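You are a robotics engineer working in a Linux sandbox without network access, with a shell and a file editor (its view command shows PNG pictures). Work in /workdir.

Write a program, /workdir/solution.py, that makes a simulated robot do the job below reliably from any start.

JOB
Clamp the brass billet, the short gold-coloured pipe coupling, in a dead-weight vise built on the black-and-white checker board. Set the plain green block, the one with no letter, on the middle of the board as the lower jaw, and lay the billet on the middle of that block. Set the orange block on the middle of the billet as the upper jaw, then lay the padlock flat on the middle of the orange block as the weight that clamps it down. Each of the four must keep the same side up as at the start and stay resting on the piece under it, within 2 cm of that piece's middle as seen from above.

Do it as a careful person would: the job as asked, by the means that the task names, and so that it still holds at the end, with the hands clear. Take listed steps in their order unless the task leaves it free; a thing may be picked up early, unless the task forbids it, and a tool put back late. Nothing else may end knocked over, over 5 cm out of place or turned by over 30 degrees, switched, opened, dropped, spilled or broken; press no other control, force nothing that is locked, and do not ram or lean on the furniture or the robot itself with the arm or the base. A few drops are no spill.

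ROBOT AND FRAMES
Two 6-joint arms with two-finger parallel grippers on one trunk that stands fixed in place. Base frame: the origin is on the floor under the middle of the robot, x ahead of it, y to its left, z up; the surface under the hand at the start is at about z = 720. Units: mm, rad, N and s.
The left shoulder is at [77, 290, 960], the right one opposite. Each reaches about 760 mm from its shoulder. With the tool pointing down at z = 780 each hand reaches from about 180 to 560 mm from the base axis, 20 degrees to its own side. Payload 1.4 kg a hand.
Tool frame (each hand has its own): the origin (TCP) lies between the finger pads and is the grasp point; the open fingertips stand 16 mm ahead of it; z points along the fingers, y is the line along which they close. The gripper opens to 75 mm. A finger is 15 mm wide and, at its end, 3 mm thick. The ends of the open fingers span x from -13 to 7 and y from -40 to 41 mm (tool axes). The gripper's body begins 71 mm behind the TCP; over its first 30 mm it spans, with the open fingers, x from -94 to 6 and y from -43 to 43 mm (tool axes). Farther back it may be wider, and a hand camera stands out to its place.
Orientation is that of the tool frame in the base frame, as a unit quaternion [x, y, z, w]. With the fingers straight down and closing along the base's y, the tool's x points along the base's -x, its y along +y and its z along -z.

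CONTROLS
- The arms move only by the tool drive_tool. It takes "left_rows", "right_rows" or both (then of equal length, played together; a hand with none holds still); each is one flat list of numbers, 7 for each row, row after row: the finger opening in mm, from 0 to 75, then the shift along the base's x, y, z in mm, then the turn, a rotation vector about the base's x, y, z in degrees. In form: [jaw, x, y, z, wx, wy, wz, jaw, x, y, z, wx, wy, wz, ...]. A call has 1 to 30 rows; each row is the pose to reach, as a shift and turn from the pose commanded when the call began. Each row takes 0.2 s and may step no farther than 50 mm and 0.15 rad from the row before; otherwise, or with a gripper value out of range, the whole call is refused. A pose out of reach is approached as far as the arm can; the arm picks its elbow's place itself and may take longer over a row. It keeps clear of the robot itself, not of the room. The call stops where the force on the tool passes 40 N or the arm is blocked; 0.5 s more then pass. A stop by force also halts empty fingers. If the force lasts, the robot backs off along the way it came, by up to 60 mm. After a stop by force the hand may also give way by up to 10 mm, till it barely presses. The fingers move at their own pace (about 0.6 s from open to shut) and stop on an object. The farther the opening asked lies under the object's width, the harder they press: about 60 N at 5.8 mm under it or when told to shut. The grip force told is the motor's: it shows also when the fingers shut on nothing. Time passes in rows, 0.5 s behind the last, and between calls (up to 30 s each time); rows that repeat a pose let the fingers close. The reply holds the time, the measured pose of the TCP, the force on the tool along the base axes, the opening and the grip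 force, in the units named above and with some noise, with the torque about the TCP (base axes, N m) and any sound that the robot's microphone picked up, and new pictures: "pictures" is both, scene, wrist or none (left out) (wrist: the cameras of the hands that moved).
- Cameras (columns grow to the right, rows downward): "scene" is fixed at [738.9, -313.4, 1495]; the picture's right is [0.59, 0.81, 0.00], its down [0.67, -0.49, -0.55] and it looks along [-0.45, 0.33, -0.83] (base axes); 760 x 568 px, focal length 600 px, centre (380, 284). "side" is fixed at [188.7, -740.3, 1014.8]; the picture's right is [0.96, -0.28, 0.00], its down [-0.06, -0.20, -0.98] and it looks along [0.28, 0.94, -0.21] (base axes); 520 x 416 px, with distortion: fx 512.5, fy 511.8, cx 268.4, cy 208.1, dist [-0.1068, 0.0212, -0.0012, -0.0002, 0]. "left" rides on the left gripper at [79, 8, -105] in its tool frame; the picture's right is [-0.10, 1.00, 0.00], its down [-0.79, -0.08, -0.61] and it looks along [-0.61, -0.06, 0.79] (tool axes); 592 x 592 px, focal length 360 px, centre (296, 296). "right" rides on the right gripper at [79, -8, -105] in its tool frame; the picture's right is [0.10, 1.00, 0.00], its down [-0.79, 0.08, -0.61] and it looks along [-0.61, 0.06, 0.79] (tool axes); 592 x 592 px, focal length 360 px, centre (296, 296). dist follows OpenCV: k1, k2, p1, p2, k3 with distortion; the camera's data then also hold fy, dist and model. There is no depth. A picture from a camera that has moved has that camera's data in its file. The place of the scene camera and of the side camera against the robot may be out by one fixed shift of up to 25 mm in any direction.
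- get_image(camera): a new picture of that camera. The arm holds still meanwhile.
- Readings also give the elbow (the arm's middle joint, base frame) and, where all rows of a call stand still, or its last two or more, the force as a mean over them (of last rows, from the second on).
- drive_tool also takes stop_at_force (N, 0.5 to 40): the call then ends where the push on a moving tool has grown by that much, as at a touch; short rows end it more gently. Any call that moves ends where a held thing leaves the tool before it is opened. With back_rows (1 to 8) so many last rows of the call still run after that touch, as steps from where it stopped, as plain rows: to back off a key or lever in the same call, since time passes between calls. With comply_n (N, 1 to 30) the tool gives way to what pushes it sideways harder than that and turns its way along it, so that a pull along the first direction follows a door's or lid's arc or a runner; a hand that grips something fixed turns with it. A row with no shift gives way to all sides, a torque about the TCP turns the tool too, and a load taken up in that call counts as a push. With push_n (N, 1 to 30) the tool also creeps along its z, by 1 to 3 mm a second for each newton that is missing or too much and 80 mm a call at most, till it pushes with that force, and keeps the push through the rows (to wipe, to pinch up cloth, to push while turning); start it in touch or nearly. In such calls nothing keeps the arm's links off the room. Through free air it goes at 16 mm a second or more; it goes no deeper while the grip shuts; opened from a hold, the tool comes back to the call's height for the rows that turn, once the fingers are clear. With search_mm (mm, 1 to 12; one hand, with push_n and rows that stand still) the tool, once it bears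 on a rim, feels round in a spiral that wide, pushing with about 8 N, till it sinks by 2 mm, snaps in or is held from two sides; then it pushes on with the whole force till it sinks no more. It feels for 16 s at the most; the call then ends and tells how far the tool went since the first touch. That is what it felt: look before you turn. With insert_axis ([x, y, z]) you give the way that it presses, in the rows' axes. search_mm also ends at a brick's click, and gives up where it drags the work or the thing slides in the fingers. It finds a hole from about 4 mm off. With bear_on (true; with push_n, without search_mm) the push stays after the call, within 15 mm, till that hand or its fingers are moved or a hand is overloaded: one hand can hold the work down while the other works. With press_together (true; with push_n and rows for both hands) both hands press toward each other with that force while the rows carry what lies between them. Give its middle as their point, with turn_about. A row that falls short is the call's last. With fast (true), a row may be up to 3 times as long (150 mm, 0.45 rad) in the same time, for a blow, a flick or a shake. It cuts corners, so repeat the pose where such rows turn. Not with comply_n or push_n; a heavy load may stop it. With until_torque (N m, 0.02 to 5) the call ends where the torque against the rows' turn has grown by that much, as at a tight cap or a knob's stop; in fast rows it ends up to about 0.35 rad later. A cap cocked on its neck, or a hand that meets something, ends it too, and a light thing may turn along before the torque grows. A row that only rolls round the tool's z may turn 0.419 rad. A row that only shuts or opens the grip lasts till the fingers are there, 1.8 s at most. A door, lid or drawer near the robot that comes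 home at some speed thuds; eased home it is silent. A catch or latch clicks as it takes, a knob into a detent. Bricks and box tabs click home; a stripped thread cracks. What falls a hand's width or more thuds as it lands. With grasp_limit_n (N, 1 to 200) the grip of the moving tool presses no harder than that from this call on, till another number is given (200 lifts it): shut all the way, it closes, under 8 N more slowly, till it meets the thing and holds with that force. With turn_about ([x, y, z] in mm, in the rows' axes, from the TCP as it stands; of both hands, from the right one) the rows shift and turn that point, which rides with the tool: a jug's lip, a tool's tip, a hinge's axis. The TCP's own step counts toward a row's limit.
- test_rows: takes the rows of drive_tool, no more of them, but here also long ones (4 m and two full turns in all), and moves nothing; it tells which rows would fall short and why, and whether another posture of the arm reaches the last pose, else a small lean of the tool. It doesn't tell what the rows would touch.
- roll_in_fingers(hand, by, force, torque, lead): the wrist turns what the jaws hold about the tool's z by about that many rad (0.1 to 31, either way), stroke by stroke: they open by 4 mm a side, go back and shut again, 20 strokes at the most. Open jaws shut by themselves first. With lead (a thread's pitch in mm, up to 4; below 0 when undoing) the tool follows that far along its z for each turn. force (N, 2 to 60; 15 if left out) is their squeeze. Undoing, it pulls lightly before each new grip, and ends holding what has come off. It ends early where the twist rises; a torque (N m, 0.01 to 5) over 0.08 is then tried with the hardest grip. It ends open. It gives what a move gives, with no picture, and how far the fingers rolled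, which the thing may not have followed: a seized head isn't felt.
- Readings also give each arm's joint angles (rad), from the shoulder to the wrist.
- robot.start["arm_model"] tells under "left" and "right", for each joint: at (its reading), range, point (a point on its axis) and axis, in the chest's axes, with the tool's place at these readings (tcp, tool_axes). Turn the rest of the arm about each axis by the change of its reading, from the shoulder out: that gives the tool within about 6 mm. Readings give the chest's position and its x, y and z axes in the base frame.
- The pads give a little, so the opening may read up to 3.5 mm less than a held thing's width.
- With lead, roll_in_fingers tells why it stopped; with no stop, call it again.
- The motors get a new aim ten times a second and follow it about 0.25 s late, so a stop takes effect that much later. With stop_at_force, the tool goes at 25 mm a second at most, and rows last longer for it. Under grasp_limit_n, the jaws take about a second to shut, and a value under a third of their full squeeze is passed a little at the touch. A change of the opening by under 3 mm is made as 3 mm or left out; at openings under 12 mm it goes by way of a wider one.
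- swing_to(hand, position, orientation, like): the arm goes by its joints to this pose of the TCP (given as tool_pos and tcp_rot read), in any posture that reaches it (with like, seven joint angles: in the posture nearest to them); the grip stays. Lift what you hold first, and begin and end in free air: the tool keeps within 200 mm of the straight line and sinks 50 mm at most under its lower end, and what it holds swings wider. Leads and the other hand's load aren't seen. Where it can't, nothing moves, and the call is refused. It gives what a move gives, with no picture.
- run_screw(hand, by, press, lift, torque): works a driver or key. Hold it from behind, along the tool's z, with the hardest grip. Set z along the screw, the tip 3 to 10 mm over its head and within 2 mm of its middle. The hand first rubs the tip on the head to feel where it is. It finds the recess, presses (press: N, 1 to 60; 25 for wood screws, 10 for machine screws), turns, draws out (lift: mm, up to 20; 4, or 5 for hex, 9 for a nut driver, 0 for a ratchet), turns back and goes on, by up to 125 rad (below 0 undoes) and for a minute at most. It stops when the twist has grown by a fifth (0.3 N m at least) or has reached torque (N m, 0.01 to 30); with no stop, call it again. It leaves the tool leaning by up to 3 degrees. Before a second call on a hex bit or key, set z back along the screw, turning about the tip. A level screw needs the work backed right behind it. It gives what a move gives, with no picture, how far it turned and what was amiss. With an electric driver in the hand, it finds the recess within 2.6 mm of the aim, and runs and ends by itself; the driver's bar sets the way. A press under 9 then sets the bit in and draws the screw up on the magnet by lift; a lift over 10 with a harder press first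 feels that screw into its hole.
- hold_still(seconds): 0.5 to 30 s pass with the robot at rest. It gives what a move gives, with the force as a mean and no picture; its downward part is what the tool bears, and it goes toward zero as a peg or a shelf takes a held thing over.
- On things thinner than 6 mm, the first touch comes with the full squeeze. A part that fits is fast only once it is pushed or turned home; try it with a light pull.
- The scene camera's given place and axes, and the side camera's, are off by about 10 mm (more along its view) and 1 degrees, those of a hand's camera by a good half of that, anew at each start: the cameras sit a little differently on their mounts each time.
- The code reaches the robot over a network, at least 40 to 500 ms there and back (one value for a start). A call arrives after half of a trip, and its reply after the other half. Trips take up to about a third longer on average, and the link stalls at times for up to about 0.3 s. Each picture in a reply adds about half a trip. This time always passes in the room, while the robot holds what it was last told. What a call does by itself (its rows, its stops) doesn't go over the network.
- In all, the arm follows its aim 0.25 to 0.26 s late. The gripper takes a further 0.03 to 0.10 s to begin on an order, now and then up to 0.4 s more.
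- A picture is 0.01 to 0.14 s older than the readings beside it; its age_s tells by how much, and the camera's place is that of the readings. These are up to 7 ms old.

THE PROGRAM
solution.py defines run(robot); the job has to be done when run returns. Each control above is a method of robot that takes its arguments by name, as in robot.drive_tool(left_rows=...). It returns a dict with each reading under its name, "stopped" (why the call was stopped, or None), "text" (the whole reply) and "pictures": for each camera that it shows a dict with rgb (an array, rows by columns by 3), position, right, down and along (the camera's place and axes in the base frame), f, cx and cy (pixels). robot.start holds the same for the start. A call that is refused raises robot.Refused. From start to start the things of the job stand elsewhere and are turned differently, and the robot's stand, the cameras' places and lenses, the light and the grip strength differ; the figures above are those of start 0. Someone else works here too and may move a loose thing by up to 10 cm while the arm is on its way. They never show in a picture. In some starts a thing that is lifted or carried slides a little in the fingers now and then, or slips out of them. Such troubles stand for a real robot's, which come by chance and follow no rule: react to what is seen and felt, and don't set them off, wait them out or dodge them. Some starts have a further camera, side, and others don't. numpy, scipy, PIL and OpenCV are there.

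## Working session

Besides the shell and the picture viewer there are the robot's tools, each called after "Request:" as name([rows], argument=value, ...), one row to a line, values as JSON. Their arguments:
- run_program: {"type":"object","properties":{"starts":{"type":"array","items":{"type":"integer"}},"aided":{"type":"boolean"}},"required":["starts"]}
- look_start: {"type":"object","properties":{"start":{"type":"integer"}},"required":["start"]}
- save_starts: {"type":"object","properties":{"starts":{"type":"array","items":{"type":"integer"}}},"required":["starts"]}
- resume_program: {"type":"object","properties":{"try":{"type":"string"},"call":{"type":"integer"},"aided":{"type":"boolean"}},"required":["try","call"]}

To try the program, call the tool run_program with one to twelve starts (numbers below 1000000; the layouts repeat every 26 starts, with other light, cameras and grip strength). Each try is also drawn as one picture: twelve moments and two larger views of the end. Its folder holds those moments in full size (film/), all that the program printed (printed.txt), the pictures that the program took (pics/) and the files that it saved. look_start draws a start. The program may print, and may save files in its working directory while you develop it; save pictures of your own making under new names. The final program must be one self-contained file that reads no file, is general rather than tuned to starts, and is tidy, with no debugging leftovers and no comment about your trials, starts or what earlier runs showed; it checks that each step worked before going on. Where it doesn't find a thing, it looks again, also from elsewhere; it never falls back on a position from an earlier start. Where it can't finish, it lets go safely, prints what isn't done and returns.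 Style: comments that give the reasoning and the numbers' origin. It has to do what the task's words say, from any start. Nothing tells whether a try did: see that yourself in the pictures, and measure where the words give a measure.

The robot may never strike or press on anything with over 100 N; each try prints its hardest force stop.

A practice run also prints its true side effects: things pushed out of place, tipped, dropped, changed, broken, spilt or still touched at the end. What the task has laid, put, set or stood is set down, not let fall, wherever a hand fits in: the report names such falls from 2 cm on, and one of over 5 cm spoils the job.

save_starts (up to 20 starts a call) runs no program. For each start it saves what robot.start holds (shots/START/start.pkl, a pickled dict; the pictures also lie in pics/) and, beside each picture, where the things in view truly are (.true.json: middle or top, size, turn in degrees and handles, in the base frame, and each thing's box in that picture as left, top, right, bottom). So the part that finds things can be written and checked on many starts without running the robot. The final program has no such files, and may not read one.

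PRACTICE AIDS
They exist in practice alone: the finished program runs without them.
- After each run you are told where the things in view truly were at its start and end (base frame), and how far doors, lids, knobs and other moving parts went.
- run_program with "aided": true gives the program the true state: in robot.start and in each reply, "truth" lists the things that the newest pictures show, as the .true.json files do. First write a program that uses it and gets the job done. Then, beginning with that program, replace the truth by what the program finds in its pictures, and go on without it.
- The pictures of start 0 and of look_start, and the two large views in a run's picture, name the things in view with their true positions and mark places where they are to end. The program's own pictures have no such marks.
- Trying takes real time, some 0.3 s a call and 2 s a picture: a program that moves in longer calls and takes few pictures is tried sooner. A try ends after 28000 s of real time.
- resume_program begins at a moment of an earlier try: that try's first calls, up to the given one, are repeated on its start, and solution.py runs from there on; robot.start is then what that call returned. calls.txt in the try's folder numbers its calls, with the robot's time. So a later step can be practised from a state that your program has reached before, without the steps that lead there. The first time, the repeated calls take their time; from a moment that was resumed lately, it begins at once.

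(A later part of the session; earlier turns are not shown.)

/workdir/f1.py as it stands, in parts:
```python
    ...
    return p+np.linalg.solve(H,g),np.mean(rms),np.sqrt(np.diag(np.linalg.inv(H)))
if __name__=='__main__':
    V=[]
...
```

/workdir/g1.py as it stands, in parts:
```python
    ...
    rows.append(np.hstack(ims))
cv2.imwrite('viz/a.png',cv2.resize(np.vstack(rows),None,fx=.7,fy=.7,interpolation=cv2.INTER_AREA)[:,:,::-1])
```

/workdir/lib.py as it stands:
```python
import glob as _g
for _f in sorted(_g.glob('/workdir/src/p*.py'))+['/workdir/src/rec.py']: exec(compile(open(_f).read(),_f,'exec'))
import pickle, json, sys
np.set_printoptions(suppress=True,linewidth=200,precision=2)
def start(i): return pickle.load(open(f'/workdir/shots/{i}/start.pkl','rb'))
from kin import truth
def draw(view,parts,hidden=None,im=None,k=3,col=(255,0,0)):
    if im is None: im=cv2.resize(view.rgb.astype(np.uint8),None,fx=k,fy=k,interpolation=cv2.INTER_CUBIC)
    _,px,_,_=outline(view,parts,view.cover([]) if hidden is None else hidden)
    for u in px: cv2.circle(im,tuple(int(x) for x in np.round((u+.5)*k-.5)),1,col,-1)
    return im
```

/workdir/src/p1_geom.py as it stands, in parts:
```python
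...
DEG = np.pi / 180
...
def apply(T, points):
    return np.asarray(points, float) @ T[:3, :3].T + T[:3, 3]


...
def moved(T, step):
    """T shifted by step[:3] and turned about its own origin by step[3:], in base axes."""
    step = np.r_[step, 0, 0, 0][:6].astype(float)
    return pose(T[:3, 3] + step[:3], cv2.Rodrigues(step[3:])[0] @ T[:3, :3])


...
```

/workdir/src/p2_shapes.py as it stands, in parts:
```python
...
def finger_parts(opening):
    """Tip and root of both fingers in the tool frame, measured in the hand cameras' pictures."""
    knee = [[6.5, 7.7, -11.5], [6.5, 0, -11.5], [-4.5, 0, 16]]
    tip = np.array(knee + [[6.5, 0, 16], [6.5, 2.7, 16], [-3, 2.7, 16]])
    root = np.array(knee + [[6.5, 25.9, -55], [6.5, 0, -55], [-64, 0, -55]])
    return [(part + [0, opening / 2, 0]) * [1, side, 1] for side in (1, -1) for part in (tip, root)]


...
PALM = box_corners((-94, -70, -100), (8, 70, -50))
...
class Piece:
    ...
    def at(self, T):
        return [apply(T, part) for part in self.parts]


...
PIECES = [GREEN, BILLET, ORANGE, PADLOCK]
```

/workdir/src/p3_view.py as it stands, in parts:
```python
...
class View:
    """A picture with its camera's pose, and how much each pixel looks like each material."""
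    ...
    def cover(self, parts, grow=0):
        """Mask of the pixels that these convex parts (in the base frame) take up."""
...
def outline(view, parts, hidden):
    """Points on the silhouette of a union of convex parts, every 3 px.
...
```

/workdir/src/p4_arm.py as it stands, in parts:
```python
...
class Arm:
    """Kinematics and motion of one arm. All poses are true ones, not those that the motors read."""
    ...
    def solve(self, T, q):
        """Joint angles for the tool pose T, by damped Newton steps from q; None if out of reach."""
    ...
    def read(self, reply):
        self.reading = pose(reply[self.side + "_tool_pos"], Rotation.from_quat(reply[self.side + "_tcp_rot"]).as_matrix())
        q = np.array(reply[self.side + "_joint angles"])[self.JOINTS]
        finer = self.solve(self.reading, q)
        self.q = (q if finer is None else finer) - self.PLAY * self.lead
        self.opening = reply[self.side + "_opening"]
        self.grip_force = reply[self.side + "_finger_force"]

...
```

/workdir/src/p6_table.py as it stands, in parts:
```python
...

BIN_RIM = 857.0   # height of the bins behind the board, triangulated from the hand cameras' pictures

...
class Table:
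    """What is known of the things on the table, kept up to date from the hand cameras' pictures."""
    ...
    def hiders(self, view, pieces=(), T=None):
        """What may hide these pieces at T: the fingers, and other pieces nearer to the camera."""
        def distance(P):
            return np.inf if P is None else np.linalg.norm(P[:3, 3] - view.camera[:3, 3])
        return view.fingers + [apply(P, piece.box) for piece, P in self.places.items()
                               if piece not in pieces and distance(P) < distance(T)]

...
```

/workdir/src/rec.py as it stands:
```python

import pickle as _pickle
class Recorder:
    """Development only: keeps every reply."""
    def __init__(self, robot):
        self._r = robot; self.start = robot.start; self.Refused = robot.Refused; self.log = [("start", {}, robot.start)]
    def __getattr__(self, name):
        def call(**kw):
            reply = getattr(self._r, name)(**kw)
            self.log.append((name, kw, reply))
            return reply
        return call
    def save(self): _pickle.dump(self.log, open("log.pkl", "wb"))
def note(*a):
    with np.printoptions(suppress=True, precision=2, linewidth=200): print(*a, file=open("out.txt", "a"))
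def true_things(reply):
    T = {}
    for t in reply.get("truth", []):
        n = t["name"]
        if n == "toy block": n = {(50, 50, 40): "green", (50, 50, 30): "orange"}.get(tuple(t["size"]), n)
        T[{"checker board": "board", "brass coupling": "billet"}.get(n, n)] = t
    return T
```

```bash
cd /workdir; cat runs/008_start2/out.txt | cut -c1-230 | tail -n +20
```

```text
[32 78s] look left tool [ 370.7  149.9 1011.8] open 74.9 seen ['green', 'billet', 'orange'] lost ['padlock'] stack 0
   [33 82s] follow left n3 pace 28 to [240.  375.4 960. ] miss [-0.7 -0.7  2.4 -0.1 -0.3  0.4] lead [-1. -1.  1. -1. -1. -1.] F [2.7, -0.8, 0.7]
   [34 86s] follow right n3 pace 28 to [ 440. -165. 1040.] miss [ 0.  -1.4  0.8  0.2 -0.2 -0.1] lead [ 1.  1. -1.  1.  1.  1.] F [-4.6, -2.4, -2.7]
[35 87s] look right tool [ 440.  -166.3 1040.8] open 74.9 seen [] lost ['padlock'] stack 0
   [36 90s] follow right n3 pace 28 to [ 370. -150. 1010.] miss [ 0.3  1.1  1.   0.2 -0.4 -0. ] lead [ 1.  1. -1.  1. -1.  1.] F [-3.3, -2.7, -1.8]
[37 90s] look right tool [ 370.3 -148.9 1011. ] open 74.9 seen ['green', 'billet', 'orange'] lost ['padlock'] stack 0
[37 90s] TAKE green block right heading 30 tilt 20 open 75.0 [383.1 126.2 736.2  30.5  -0.   -0. ]
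   [38 95s] follow right n3 pace 28 to [359.6 112.4 811.1] miss [ 2.8  1.9  1.9  0.3 -0.5  0.1] lead [ 1.  1. -1. -1.  1. -1.] F [-2.0, -2.7, 0.4]
[40 97s] look right tool [362.2 114.3 812.9] open 74.9 seen ['green', 'orange'] lost ['padlock'] stack 0
   [41 99s] follow right n1 pace 8 to [365.  116.1 790.6] miss [ 0.   0.7  0.6  0.3 -0.1  0.1] lead [-1.  1. -1. -1. -1. -1.] F [-3.5, -3.6, 1.8]
[42 100s] look right tool [365.  116.9 791.1] open 74.9 seen ['green', 'orange'] lost ['padlock'] stack 0
   [43 102s] follow right n1 pace 8 to [379.2 125.3 742.6] miss [ 0.7  0.9  0.9  0.  -0.  -0.3] lead [-1.  1. -1. -1. -1. -1.] F [-4.5, -6.3, 0.5]
   [44 103s] follow right n1 pace 6 to [379.2 125.3 742.6] miss [-1.6 -2.5 -4.2 -0.3  0.2 -0.1] lead [-1. -1.  1. -1. -1. -1.] F [2.9, 5.9, -0.9]
   [45 105s] follow right n1 pace 6 to [379.2 125.3 742.6] miss [ 0.4 -0.   3.6 -0.2  0.2 -0.1] lead [-0.7 -1.  -1.   1.  -1.  -1. ] F [-1.2, -1.7, -1.1]
   [46 106s] follow right n1 pace 6 to [379.2 125.3 742.6] miss [-0.5  0.2 -1.2  0.  -0.1  0.2] lead [ 0.2  0.3  1.  -1.  -1.  -1. ] F [2.7, 4.1, 1.3]
   [47 107s] follow right n1 pace 6 to [379.2 125.3 742.6] miss [-0.4 -0.6 -1.4  0.   0.2  0. ] lead [-1.   0.4 -1.   1.  -0.4  1. ] F [-2.2, -2.1, -0.3]
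[48 108s] look right tool [378.8 124.7 741.3] open 74.9 seen ['green'] lost ['padlock'] stack 0
   [49 109s] follow right n1 pace 8 to [378.8 124.8 743.6] miss [-0.3 -0.9 -1.3 -0.3  0.1 -0.2] lead [ 0.1 -1.   1.   1.   1.  -0. ] F [3.9, 4.1, -2.6]
   [50 110s] follow right n1 pace 6 to [378.8 124.8 743.6] miss [-1.1 -0.3 -1.  -0.1  0.5 -0. ] lead [-0.2 -1.   1.  -1.  -1.  -1. ] F [-0.8, -1.8, -1.0]
   [51 111s] follow right n1 pace 6 to [378.8 124.8 743.6] miss [ 0.6  0.6 -1.5  0.3 -0.   0.1] lead [ 0.7 -1.   1.  -1.   1.  -1. ] F [3.2, 3.2, -1.7]
   [52 112s] follow right n1 pace 6 to [378.8 124.8 743.6] miss [-1.4 -0.5 -1.5 -0.2  0.2  0.1] lead [ 1.  -1.  -0.9  1.   1.   0.9] F [-0.1, 0.3, -2.6]
   [53 114s] follow right n1 pace 6 to [378.8 124.8 743.6] miss [ 0.3  0.2  1.1 -0.  -0.1 -0.1] lead [-0.6 -1.  -1.  -1.   1.   1. ] F [-1.1, -2.5, -1.3]
[54 114s] look right tool [379.2 125.1 744.7] open 74.9 seen ['green'] lost ['padlock'] stack 0
   [56 118s] follow right n1 pace 8 to [379.6 125.  759.9] miss [-0.2 -2.4 -4.  -0.4  0.3 -0.2] lead [-1.  -1.  -1.   1.   0.9  0.6] F [-0.2, -0.9, -3.2]
[57 119s] look right tool [379.4 122.6 756. ] open 49.1 seen [] lost ['padlock'] stack 0
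      held green in hand [ 0.3 -0.2  5.1] pose [ 3.808e+02  1.232e+02  7.511e+02  3.020e+01 -0.000e+00  1.000e-01] fit (0.67, 0.97)
[57 119s] PUT green block None
   [58 124s] follow right n3 pace 18 to [515.8 -80.4 774.9] miss [ 0.1  0.8  1.8  0.  -0.3  0. ] lead [-1.  1. -1.  1. -1. -1.] F [-4.2, -1.1, -0.1]
[59 125s] look right tool [516.  -79.7 776.8] open 49.1 seen ['orange'] lost ['padlock'] stack 0
      held green in hand [0.6 0.1 4.6] pose [ 5.168e+02 -7.910e+01  7.723e+02  3.060e+01  7.000e-01  1.000e-01] fit (0.67, 0.99)
      offset [-0.3  0.7 22.3] true [ 2. -2. 48.] yaw -149.0 
   [60 127s] follow right n1 pace 6 to [516.2 -80.4 759.5] miss [ 1.2 -0.5  3.6 -0.1 -0.1  0. ] lead [-0.5  1.   1.  -1.   1.   1. ] F [0.0, -0.4, 2.1]
   [61 128s] follow right n1 pace 6 to [516.2 -80.4 759.5] miss [-0.7  0.3 -0.2 -0.1  0.  -0.1] lead [ 0.7  1.   1.  -1.  -1.   1. ] F [-0.3, -0.3, 0.3]
[62 129s] look right tool [515.5 -80.1 759.2] open 49.1 seen ['orange'] lost ['padlock'] stack 0
      held green in hand [ 0.7 -0.1  4.4] pose [ 5.164e+02 -7.980e+01  7.549e+02  2.950e+01  1.000e-01  4.000e-01] fit (0.67, 0.98)
      offset [-0.8  0.   4.9] true [ 2. -3. 31.] yaw -150.0 
   [63 131s] follow right n1 pace 3 to [515.5 -80.1 753.4] miss [-0.9  1.8  1.5  0.2 -0.1  0. ] lead [ 0.9  1.   1.  -1.  -0.9  1. ] F [-0.8, -0.4, 2.0]
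   [64 132s] follow right n1 pace 3 to [515.5 -80.1 751.9] miss [ 0.8  2.3  2.   0.3 -0.5  0.1] lead [-1.  1. -1. -1.  1. -1.] F [-3.0, -0.5, 1.5]
[65 133s] look right tool [516.3 -77.8 753.9] open 49.1 seen ['orange'] lost ['padlock'] stack 0
      held green in hand [ 0.5 -0.1  4.6] pose [ 5.174e+02 -7.730e+01  7.494e+02  2.940e+01 -7.000e-01  1.000e-01] fit (0.67, 0.99)
      offset [ 0.2  2.5 -0.6] true [ 2.  0. 25.] yaw -150.0 
[65 133s] RELEASE
   [67 138s] follow right n1 pace 10 to [493.4 -90.2 823.8] miss [ 1.2  1.5  2.5  0.2 -0.4  0. ] lead [-1.  -1.   1.   1.  -0.8 -1. ] F [4.2, 4.0, -1.2]
[68 139s] look right tool [494.6 -88.8 826.4] open 74.9 seen ['green', 'orange'] lost ['padlock'] stack 0
      offset [ 1.1  3.4 -1. ] true [ 3.  0. 25.] yaw -150.0 
[68 139s] TAKE billet right heading -2 tilt 20 open 75.0 [346.8 -50.4 725.9  -2.4  -0.1  -0.1]
   [69 143s] follow right n3 pace 28 to [318.1 -49.2 805. ] miss [-2.3  0.3  0.4  0.   0.1  0.1] lead [ 1. -1.  1.  1.  1.  1.] F [1.4, 0.9, -1.2]
[71 145s] look right tool [315.6 -48.7 805.5] open 74.9 seen ['green', 'billet', 'orange'] lost ['padlock'] stack 1
[71 145s] TROUBLE the billet has moved | None
Traceback (most recent call last):
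  File "solution.py", line 1218, in run
    try: _run(rec)
         ~~~~^^^^^
  File "solution.py", line 1144, in run
    job.build()
    ~~~~~~~~~^^
  File "solution.py", line 1137, in build
    self.move(piece)
    ~~~~~~~~~^^^^^^^
  File "solution.py", line 1111, in move
    self.take(piece, *take)
    ~~~~~~~~~^^^^^^^^^^^^^^
  File "solution.py", line 1178, in g
    r = f(self, *a, **k)
  File "solution.py", line 1037, in take
    raise Trouble(f"the {piece.name} has moved")
<run_path>.Trouble: the billet has moved

cpu 18.72978329
```

View /workdir/runs/008_start0/film.png

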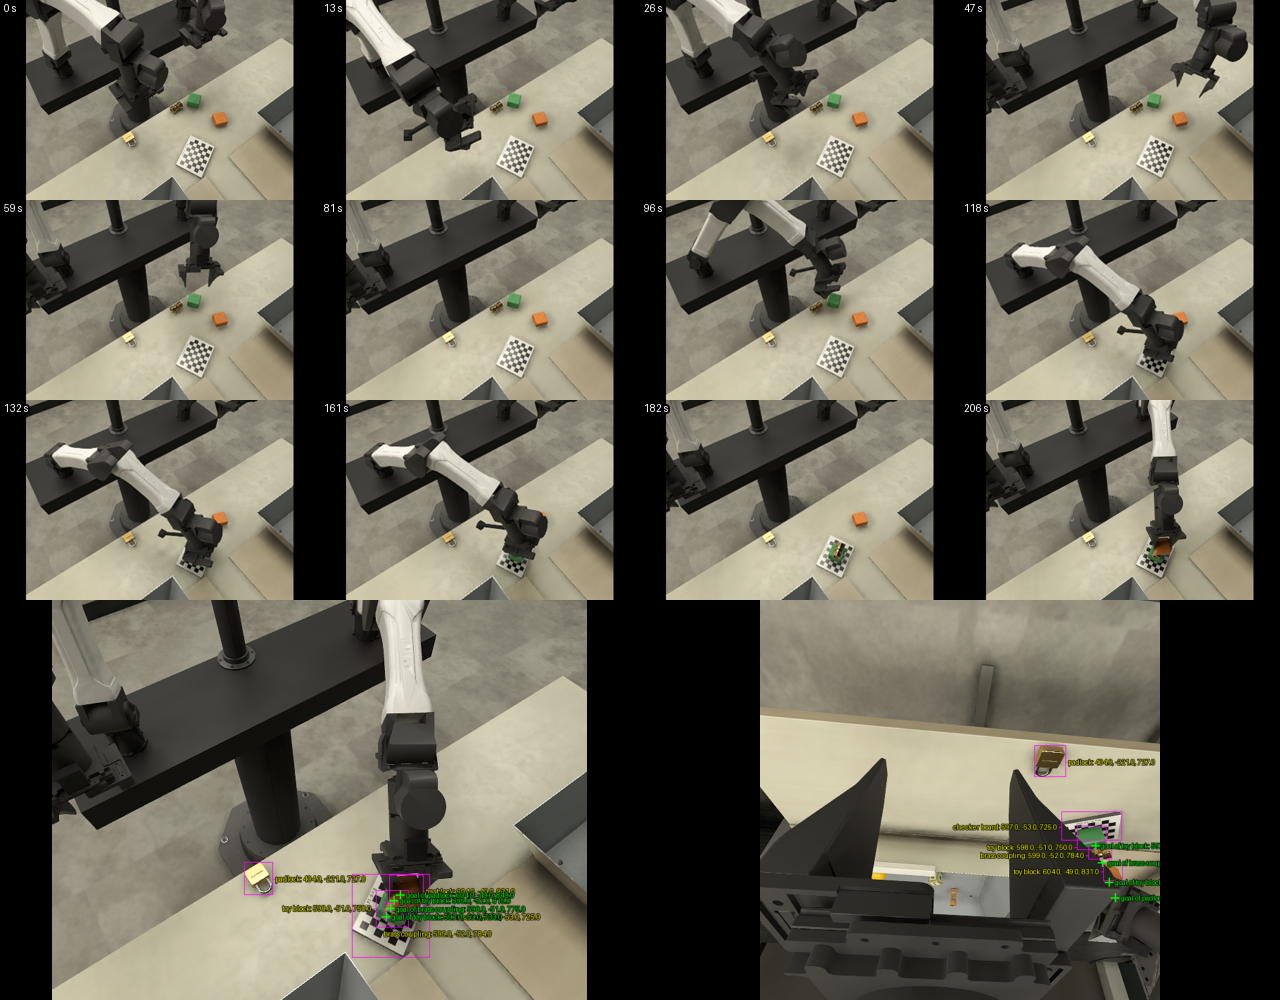

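```bash
cd /workdir; cat > joints.py <<'E'
from lib import *
import types
def replay(run):
    L=pickle.load(open(f'runs/{run}/log.pkl','rb')); rob=types.SimpleNamespace(start=L[0][2])
    arms={s:Arm(rob,s) for s in('right','left')}; out=[]
    qc={s:a.q.copy() for s,a in arms.items()}
    for k,(n,kw,rep) in enumerate(L):
        for s,a in arms.items():
            if s+'_rows' in kw:
                rows=np.array(kw[s+'_rows']).reshape(-1,7); Q=[]
                for r in rows:
                    T=moved(a.command,np.r_[r[1:4],r[4:]*DEG]); q=a.solve(T,qc[s]); qc[s]=qc[s] if q is None else q; Q.append(qc[s])
                a.command=T; a.read(rep)
                if rep['stopped']: a.command=a.reading
                out.append((k,s,np.array(Q),a.q.copy(),rep,rows))
    return out
if __name__=='__main__':
    prev={}
    for k,s,Q,q,rep,rows in replay(sys.argv[1]):
        if s in prev and int(sys.argv[2])<=k<=int(sys.argv[3]):
            print(k,s[0],f'{len(Q):2}','dcmd',' '.join(f'{x:6.2f}' for x in(Q[-1]-prev[s][0])/DEG),'| dq',' '.join(f'{x:6.2f}' for x in(q-prev[s][1])/DEG),'| cmd-q',' '.join(f'{x:6.2f}' for x in(Q[-1]-q)/DEG))
        prev[s]=(Q[-1],q)
E
python3 joints.py 008_start2 38 68; python3 joints.py 008_start0 50 90
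cat > show.py <<'E'
from lib import *
def views(run):
    L=pickle.load(open(f'runs/{run}/log.pkl','rb')); K=pickle.load(open(f'runs/{run}/looks.pkl','rb'))
    for k in K:
        rep=L[k['call']][2]
        k['view']=View(rep['pictures'][k['side']],k['tool']@k['mount'],[apply(k['tool'],p) for p in finger_parts(k['opening'])+[PALM]]); k['truth']=true_things(rep)
        k['places']={p:k['places'][p.name] for p in PIECES if p.name in k['places']}
    return {k['call']:k for k in K}
def tile(k,z=1,crop=None):
    v=k['view']; im=cv2.resize(v.rgb.astype(np.uint8),None,fx=z,fy=z,interpolation=cv2.INTER_CUBIC); W=Table(); W.places=k['places']
    for p,T in k['places'].items():
        _,px,_,_=outline(v,p.at(T),v.cover(W.hiders(v,[p],T),3))
        for u in px: cv2.circle(im,tuple(int(x) for x in np.round((u+.5)*z-.5)),0 if z<2 else 1,(255,0,255) if p.name in k['seen'] or p.name==k['held'] else (0,0,255),-1)
    if crop: im=im[crop[1]*z:crop[3]*z,crop[0]*z:crop[2]*z].copy()
    cv2.putText(im,str(k['call']),(5,22),0,0.8,(255,0,0),2); return im
if __name__=='__main__':
    V=views(sys.argv[1]); ims=[tile(V[int(c)],2,(130,0,460,400)) for c in sys.argv[2:]]
    while len(ims)%3 and len(ims)>3: ims.append(0*ims[0])
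    cv2.imwrite('viz/a.png',np.vstack([np.hstack(ims[i:i+3]) for i in range(0,len(ims),3)])[:,:,::-1])
E
python3 show.py 008_start0 61 76 85 88 100 102
```

```text
38 r 18 dcmd  31.30  30.45  -4.06 -41.09   6.93  -0.94 | dq  31.19  30.66  -4.64 -40.30   6.32  -0.69 | cmd-q   0.31   0.54  -0.08  -0.23   0.34   0.04
39 r  3 dcmd   0.00   0.00   0.00   0.00   0.00   0.00 | dq   0.02   0.01  -0.00  -0.01   0.01   0.01 | cmd-q   0.30   0.53  -0.08  -0.22   0.34   0.02
40 r  1 dcmd   0.00   0.00   0.00   0.00   0.00   0.00 | dq   0.00   0.00   0.00   0.00   0.00   0.00 | cmd-q   0.30   0.53  -0.08  -0.22   0.34   0.02
41 r  6 dcmd  -1.02   3.15  -0.87  -2.00  -0.99  -0.26 | dq  -0.57   2.84  -0.23  -2.45  -0.47  -0.21 | cmd-q  -0.16   0.84  -0.72   0.24  -0.18  -0.03
42 r  1 dcmd   0.00   0.00   0.00   0.00   0.00   0.00 | dq   0.00   0.01   0.01  -0.02   0.00   0.00 | cmd-q  -0.16   0.83  -0.73   0.25  -0.18  -0.03
43 r 10 dcmd  -0.62   8.94  -5.86  -2.94  -0.12  -0.61 | dq  -0.62   9.25  -6.67  -2.31   0.01  -0.35 | cmd-q  -0.16   0.52   0.09  -0.38  -0.31  -0.28
44 r  2 dcmd  -0.00  -1.36   1.17  -0.23  -0.05  -0.14 | dq  -0.02  -0.15   1.48  -0.92  -0.08  -0.20 | cmd-q  -0.14  -0.69  -0.22   0.31  -0.29  -0.22
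45 r  4 dcmd   0.13  -0.04  -0.93   0.82  -0.00  -0.03 | dq   0.02  -0.11  -1.63   1.58  -0.01   0.02 | cmd-q  -0.04  -0.62   0.47  -0.45  -0.28  -0.27
46 r  3 dcmd   0.37   0.84   0.50  -0.79   0.01  -0.04 | dq   0.28   0.06   1.09  -1.48  -0.03  -0.25 | cmd-q   0.06   0.16  -0.12   0.25  -0.24  -0.07
47 r  2 dcmd  -0.48   0.06  -0.23   0.26   0.19   0.76 | dq  -0.33   0.05  -0.10   0.23  -0.15   0.33 | cmd-q  -0.09   0.17  -0.25   0.27   0.10   0.36
48 r  1 dcmd   0.00   0.00   0.00   0.00   0.00   0.00 | dq  -0.01   0.01  -0.04   0.03  -0.00  -0.01 | cmd-q  -0.08   0.16  -0.22   0.24   0.10   0.37
49 r  3 dcmd   0.45  -1.16   0.39   0.06   0.46  -0.40 | dq   0.28  -0.11  -0.04   0.37   0.32  -0.02 | cmd-q   0.09  -0.88   0.22  -0.07   0.24  -0.01
50 r  3 dcmd  -0.13  -0.14   0.14  -0.26  -0.72  -0.34 | dq  -0.12   0.03  -0.14   0.15  -0.54  -0.13 | cmd-q   0.08  -1.05   0.49  -0.48   0.06  -0.22
51 r  3 dcmd   0.35  -0.15   0.20  -0.32   0.66  -0.05 | dq   0.15  -0.11   0.45  -0.93   0.18  -0.17 | cmd-q   0.28  -1.08   0.25   0.12   0.54  -0.10
52 r  3 dcmd   0.13  -0.09  -0.41   0.45   0.13   0.70 | dq   0.20  -0.00  -0.08   0.60   0.13   0.23 | cmd-q   0.21  -1.17  -0.08  -0.03   0.54   0.37
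53 r  3 dcmd  -0.66  -0.08  -0.02  -0.20   0.03   0.04 | dq  -0.36  -0.20  -0.20   0.09   0.19   0.15 | cmd-q  -0.09  -1.06   0.10  -0.32   0.38   0.26
54 r  1 dcmd   0.00   0.00   0.00   0.00   0.00   0.00 | dq  -0.00   0.04  -0.08   0.04  -0.00  -0.00 | cmd-q  -0.08  -1.10   0.18  -0.36   0.38   0.26
55 r  6 dcmd   0.00   0.00   0.00   0.00   0.00   0.00 | dq  -0.04   0.02  -0.09   0.07  -0.02  -0.04 | cmd-q  -0.04  -1.12   0.27  -0.42   0.40   0.30
56 r  5 dcmd  -0.23  -1.48  -0.81   2.49  -0.00  -0.17 | dq  -0.24  -1.16  -0.41   2.05   0.02   0.04 | cmd-q  -0.03  -1.43  -0.13   0.02   0.38   0.09
57 r  1 dcmd   0.00   0.00   0.00   0.00   0.00   0.00 | dq  -0.00  -0.01  -0.01   0.01  -0.00  -0.00 | cmd-q  -0.03  -1.42  -0.13   0.01   0.38   0.09
58 r 19 dcmd -28.02  -6.77  12.47  -5.40  -9.70 -26.71 | dq -27.91  -8.57  12.73  -5.62  -9.14 -26.44 | cmd-q  -0.14   0.38  -0.39   0.22  -0.18  -0.18
59 r  1 dcmd   0.00   0.00   0.00   0.00   0.00   0.00 | dq   0.00   0.00   0.00   0.00   0.00   0.00 | cmd-q  -0.14   0.38  -0.39   0.22  -0.18  -0.18
60 r  6 dcmd   0.25   1.10   2.63  -4.41   0.89   1.13 | dq   0.06   0.94   1.72  -3.41   0.52   0.57 | cmd-q   0.05   0.54   0.52  -0.78   0.19   0.38
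61 r  3 dcmd   0.46   0.12   0.40  -0.55  -0.54   0.09 | dq   0.38   0.17   0.60  -0.70  -0.00   0.26 | cmd-q   0.14   0.49   0.32  -0.63  -0.34   0.21
62 r  1 dcmd   0.00   0.00   0.00   0.00   0.00   0.00 | dq   0.01  -0.01   0.04  -0.03   0.00   0.00 | cmd-q   0.13   0.50   0.28  -0.59  -0.34   0.21
63 r  4 dcmd   0.19   0.63   0.29  -0.90   0.06   0.07 | dq   0.22   0.32   0.52  -1.03  -0.12   0.22 | cmd-q   0.10   0.81   0.05  -0.47  -0.16   0.06
64 r  3 dcmd  -0.73   0.17  -0.52  -0.22   0.47  -0.64 | dq  -0.35   0.16   0.02  -0.58   0.09  -0.25 | cmd-q  -0.27   0.82  -0.50  -0.10   0.22  -0.33
65 r  1 dcmd   0.00   0.00   0.00   0.00   0.00   0.00 | dq   0.00   0.00   0.00   0.00   0.00   0.00 | cmd-q  -0.27   0.82  -0.50  -0.10   0.22  -0.33
66 r  5 dcmd   0.00   0.00   0.00   0.00   0.00   0.00 | dq   0.02   0.23  -0.46   0.24   0.09  -0.14 | cmd-q  -0.29   0.59  -0.03  -0.34   0.13  -0.19
67 r 11 dcmd  -0.06 -14.69   6.87   6.65  -0.47  -0.23 | dq  -0.16 -13.03   6.36   6.18  -0.09  -0.15 | cmd-q  -0.20  -1.07   0.47   0.13  -0.25  -0.27
68 r  1 dcmd   0.00   0.00   0.00   0.00   0.00   0.00 | dq  -0.01  -0.01   0.02  -0.01  -0.00  -0.01 | cmd-q  -0.19  -1.06   0.46   0.14  -0.24  -0.26
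50 r  5 dcmd  -0.12  -3.25  -0.57   2.66  -0.22   0.06 | dq  -0.10  -1.70  -0.44   1.95  -0.10  -0.13 | cmd-q  -0.17  -0.92  -0.42   0.61  -0.36  -0.11
51 r  1 dcmd   0.00   0.00   0.00   0.00   0.00   0.00 | dq   0.00   0.00   0.00   0.00   0.00   0.00 | cmd-q  -0.17  -0.92  -0.42   0.61  -0.36  -0.11
52 r 18 dcmd -24.07  17.20 -34.97  18.80  -7.58 -14.06 | dq -24.05  15.34 -34.21  18.93  -7.67 -13.86 | cmd-q  -0.19   0.95  -1.18   0.47  -0.26  -0.32
53 r  1 dcmd   0.00   0.00   0.00   0.00   0.00   0.00 | dq   0.00   0.00   0.00   0.00   0.00   0.00 | cmd-q  -0.19   0.95  -1.18   0.47  -0.26  -0.32
54 r  5 dcmd  -0.06   1.43   1.85  -3.73  -0.38  -0.58 | dq  -0.15   1.80   0.37  -2.47  -0.49  -0.54 | cmd-q  -0.10   0.58   0.30  -0.79  -0.15  -0.36
55 r  3 dcmd   0.67  -1.83   0.31  -0.47   0.71  -0.07 | dq   0.25  -0.22   0.95  -1.19   0.08  -0.28 | cmd-q   0.32  -1.03  -0.34  -0.07   0.48  -0.15
56 r  3 dcmd   0.12  -0.08  -1.19   1.21   0.06   0.85 | dq   0.16  -0.30  -0.12   0.33   0.30   0.46 | cmd-q   0.28  -0.82  -1.41   0.80   0.23   0.24
57 r  3 dcmd   0.04   1.73  -0.32   0.18  -0.72  -0.77 | dq   0.08   0.17  -1.07   0.74  -0.18  -0.39 | cmd-q   0.24   0.74  -0.66   0.25  -0.32  -0.14
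58 r  3 dcmd  -0.26   0.01   1.24  -1.11  -0.04   0.65 | dq  -0.12  -0.03   1.17  -1.06  -0.20   0.31 | cmd-q   0.10   0.79  -0.59   0.19  -0.15   0.20
59 r  1 dcmd   0.00   0.00   0.00   0.00   0.00   0.00 | dq   0.06   0.01  -0.05   0.04  -0.00  -0.06 | cmd-q   0.04   0.78  -0.54   0.15  -0.15   0.26
60 r  4 dcmd   0.12   0.43   0.29  -0.75  -0.05   0.01 | dq   0.05   0.22   0.14  -0.46   0.04   0.03 | cmd-q   0.12   1.00  -0.39  -0.14  -0.24   0.24
61 r  1 dcmd   0.00   0.00   0.00   0.00   0.00   0.00 | dq   0.00  -0.02   0.07  -0.05   0.00   0.00 | cmd-q   0.11   1.02  -0.46  -0.09  -0.25   0.23
62 r  5 dcmd   0.00   0.00   0.00   0.00   0.00   0.00 | dq  -0.02   0.08  -0.03  -0.18  -0.10   0.01 | cmd-q   0.14   0.94  -0.43   0.10  -0.15   0.23
63 r 11 dcmd  -1.02 -19.19  19.04  -1.12  -0.30  -0.98 | dq  -0.73 -17.03  18.22  -0.80  -0.28  -0.52 | cmd-q  -0.15  -1.22   0.39  -0.22  -0.17  -0.24
64 r  1 dcmd   0.00   0.00   0.00   0.00   0.00   0.00 | dq   0.00  -0.11   0.25  -0.28   0.01  -0.03 | cmd-q  -0.15  -1.11   0.14   0.05  -0.18  -0.21
65 r 15 dcmd  28.21 -20.22  37.68  -6.05  26.72  53.72 | dq  27.63 -20.59  37.73  -6.25  25.98  52.77 | cmd-q   0.43  -0.75   0.09   0.26   0.56   0.74
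66 r  3 dcmd   0.00   0.00   0.00   0.00   0.00   0.00 | dq   0.01  -0.02   0.01   0.02   0.00   0.01 | cmd-q   0.42  -0.72   0.08   0.24   0.55   0.73
67 r  1 dcmd   0.00   0.00   0.00   0.00   0.00   0.00 | dq   0.01   0.01  -0.03   0.01   0.00   0.01 | cmd-q   0.41  -0.74   0.10   0.23   0.55   0.72
68 r  9 dcmd  -3.08   7.90  -2.14  -6.16  -1.61  -3.77 | dq  -2.44   6.46  -1.34  -5.82  -0.84  -2.56 | cmd-q  -0.23   0.70  -0.70  -0.12  -0.22  -0.48
69 r  3 dcmd  -0.09   0.01  -0.24   0.65  -0.06  -0.26 | dq  -0.01   0.06  -0.38   0.41   0.09  -0.36 | cmd-q  -0.31   0.64  -0.56   0.12  -0.38  -0.38
70 r  1 dcmd   0.00   0.00   0.00   0.00   0.00   0.00 | dq  -0.01   0.01  -0.02   0.00  -0.00  -0.01 | cmd-q  -0.30   0.63  -0.54   0.11  -0.38  -0.37
71 r  8 dcmd  -1.79   6.56  -2.78  -4.72  -0.67  -1.62 | dq  -1.91   6.46  -2.89  -4.29  -0.81  -1.80 | cmd-q  -0.17   0.74  -0.43  -0.32  -0.23  -0.19
72 r  2 dcmd   0.85   0.04   0.78  -0.08   0.55   1.14 | dq   0.43   0.08   0.20  -0.27   0.15   0.87 | cmd-q   0.25   0.70   0.15  -0.13   0.17   0.07
73 r  1 dcmd   0.00   0.00   0.00   0.00   0.00   0.00 | dq   0.01   0.01  -0.03   0.02   0.00   0.01 | cmd-q   0.24   0.69   0.17  -0.15   0.17   0.06
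74 r  6 dcmd   0.00   0.00   0.00   0.00   0.00   0.00 | dq  -0.02  -0.04   0.10  -0.18  -0.07  -0.03 | cmd-q   0.26   0.73   0.07   0.03   0.24   0.10
75 r  5 dcmd  -0.23  -3.75  -0.87   2.51  -0.05  -0.09 | dq  -0.02  -2.10  -0.13   2.17   0.09   0.06 | cmd-q   0.06  -0.92  -0.66   0.37   0.09  -0.05
76 r  1 dcmd   0.00   0.00   0.00   0.00   0.00   0.00 | dq   0.00   0.00   0.00   0.00   0.00   0.00 | cmd-q   0.06  -0.92  -0.66   0.37   0.09  -0.05
77 r 19 dcmd -23.21  27.11 -62.30  29.96 -24.19 -47.49 | dq -23.24  24.97 -60.71  29.50 -23.83 -47.35 | cmd-q   0.09   1.22  -2.25   0.83  -0.27  -0.19
78 r  1 dcmd   0.00   0.00   0.00   0.00   0.00   0.00 | dq   0.00   0.00   0.00   0.00   0.00   0.00 | cmd-q   0.09   1.22  -2.25   0.83  -0.27  -0.19
79 r  5 dcmd   0.67  -2.11   4.38  -3.89   0.37   0.16 | dq   0.52  -0.13   1.27  -1.65   0.12   0.10 | cmd-q   0.24  -0.77   0.85  -1.42  -0.02  -0.13
80 r  4 dcmd  -1.05   0.34   0.79  -0.80  -0.34  -0.41 | dq  -0.48  -0.05   1.37  -1.55  -0.13  -0.22 | cmd-q  -0.32  -0.38   0.28  -0.67  -0.24  -0.32
81 r  1 dcmd   0.00   0.00   0.00   0.00   0.00   0.00 | dq  -0.01  -0.01   0.02   0.00  -0.03  -0.12 | cmd-q  -0.31  -0.37   0.26  -0.67  -0.21  -0.20
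82 r  4 dcmd   0.04   1.80   0.74  -0.98  -0.01  -0.08 | dq  -0.10   0.50   0.44  -1.06   0.03   0.12 | cmd-q  -0.17   0.93   0.57  -0.59  -0.24  -0.41
83 r  3 dcmd   0.90  -1.84   0.19  -0.27  -0.02  -0.03 | dq   0.37  -0.34   0.76  -0.92  -0.11  -0.23 | cmd-q   0.36  -0.57  -0.01   0.07  -0.15  -0.21
84 r  3 dcmd   0.00   2.01  -1.20   0.80   0.62   0.74 | dq   0.00   0.48  -0.97   0.61   0.11   0.09 | cmd-q   0.36   0.96  -0.23   0.25   0.35   0.45
85 r  1 dcmd   0.00   0.00   0.00   0.00   0.00   0.00 | dq   0.01   0.02  -0.04   0.02   0.00   0.01 | cmd-q   0.35   0.94  -0.20   0.23   0.35   0.44
86 r  5 dcmd   0.00   0.00   0.00   0.00   0.00   0.00 | dq   0.01   0.18   0.92  -0.98   0.07   0.36 | cmd-q   0.34   0.76  -1.12   1.21   0.28   0.08
87 r 11 dcmd  -1.43 -18.07  18.27  -1.07  -0.70  -0.92 | dq  -0.87 -15.91  16.35   0.07  -0.31  -0.51 | cmd-q  -0.21  -1.40   0.80   0.07  -0.11  -0.32
88 r  1 dcmd   0.00   0.00   0.00   0.00   0.00   0.00 | dq   0.00   0.00   0.00   0.00   0.00   0.00 | cmd-q  -0.21  -1.40   0.80   0.07  -0.11  -0.32
89 r 23 dcmd -45.62 -70.05  63.16  25.21  -0.44 -17.18 | dq -45.72 -70.93  64.42  24.92  -0.57 -17.60 | cmd-q  -0.12  -0.52  -0.45   0.36   0.02   0.10
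90 l 20 dcmd  40.84  47.85   1.33 -84.40   3.41  19.96 | dq  40.06  46.39   2.45 -84.16   2.62  19.65 | cmd-q   0.22   0.62  -0.41  -0.52   0.21  -0.15
```

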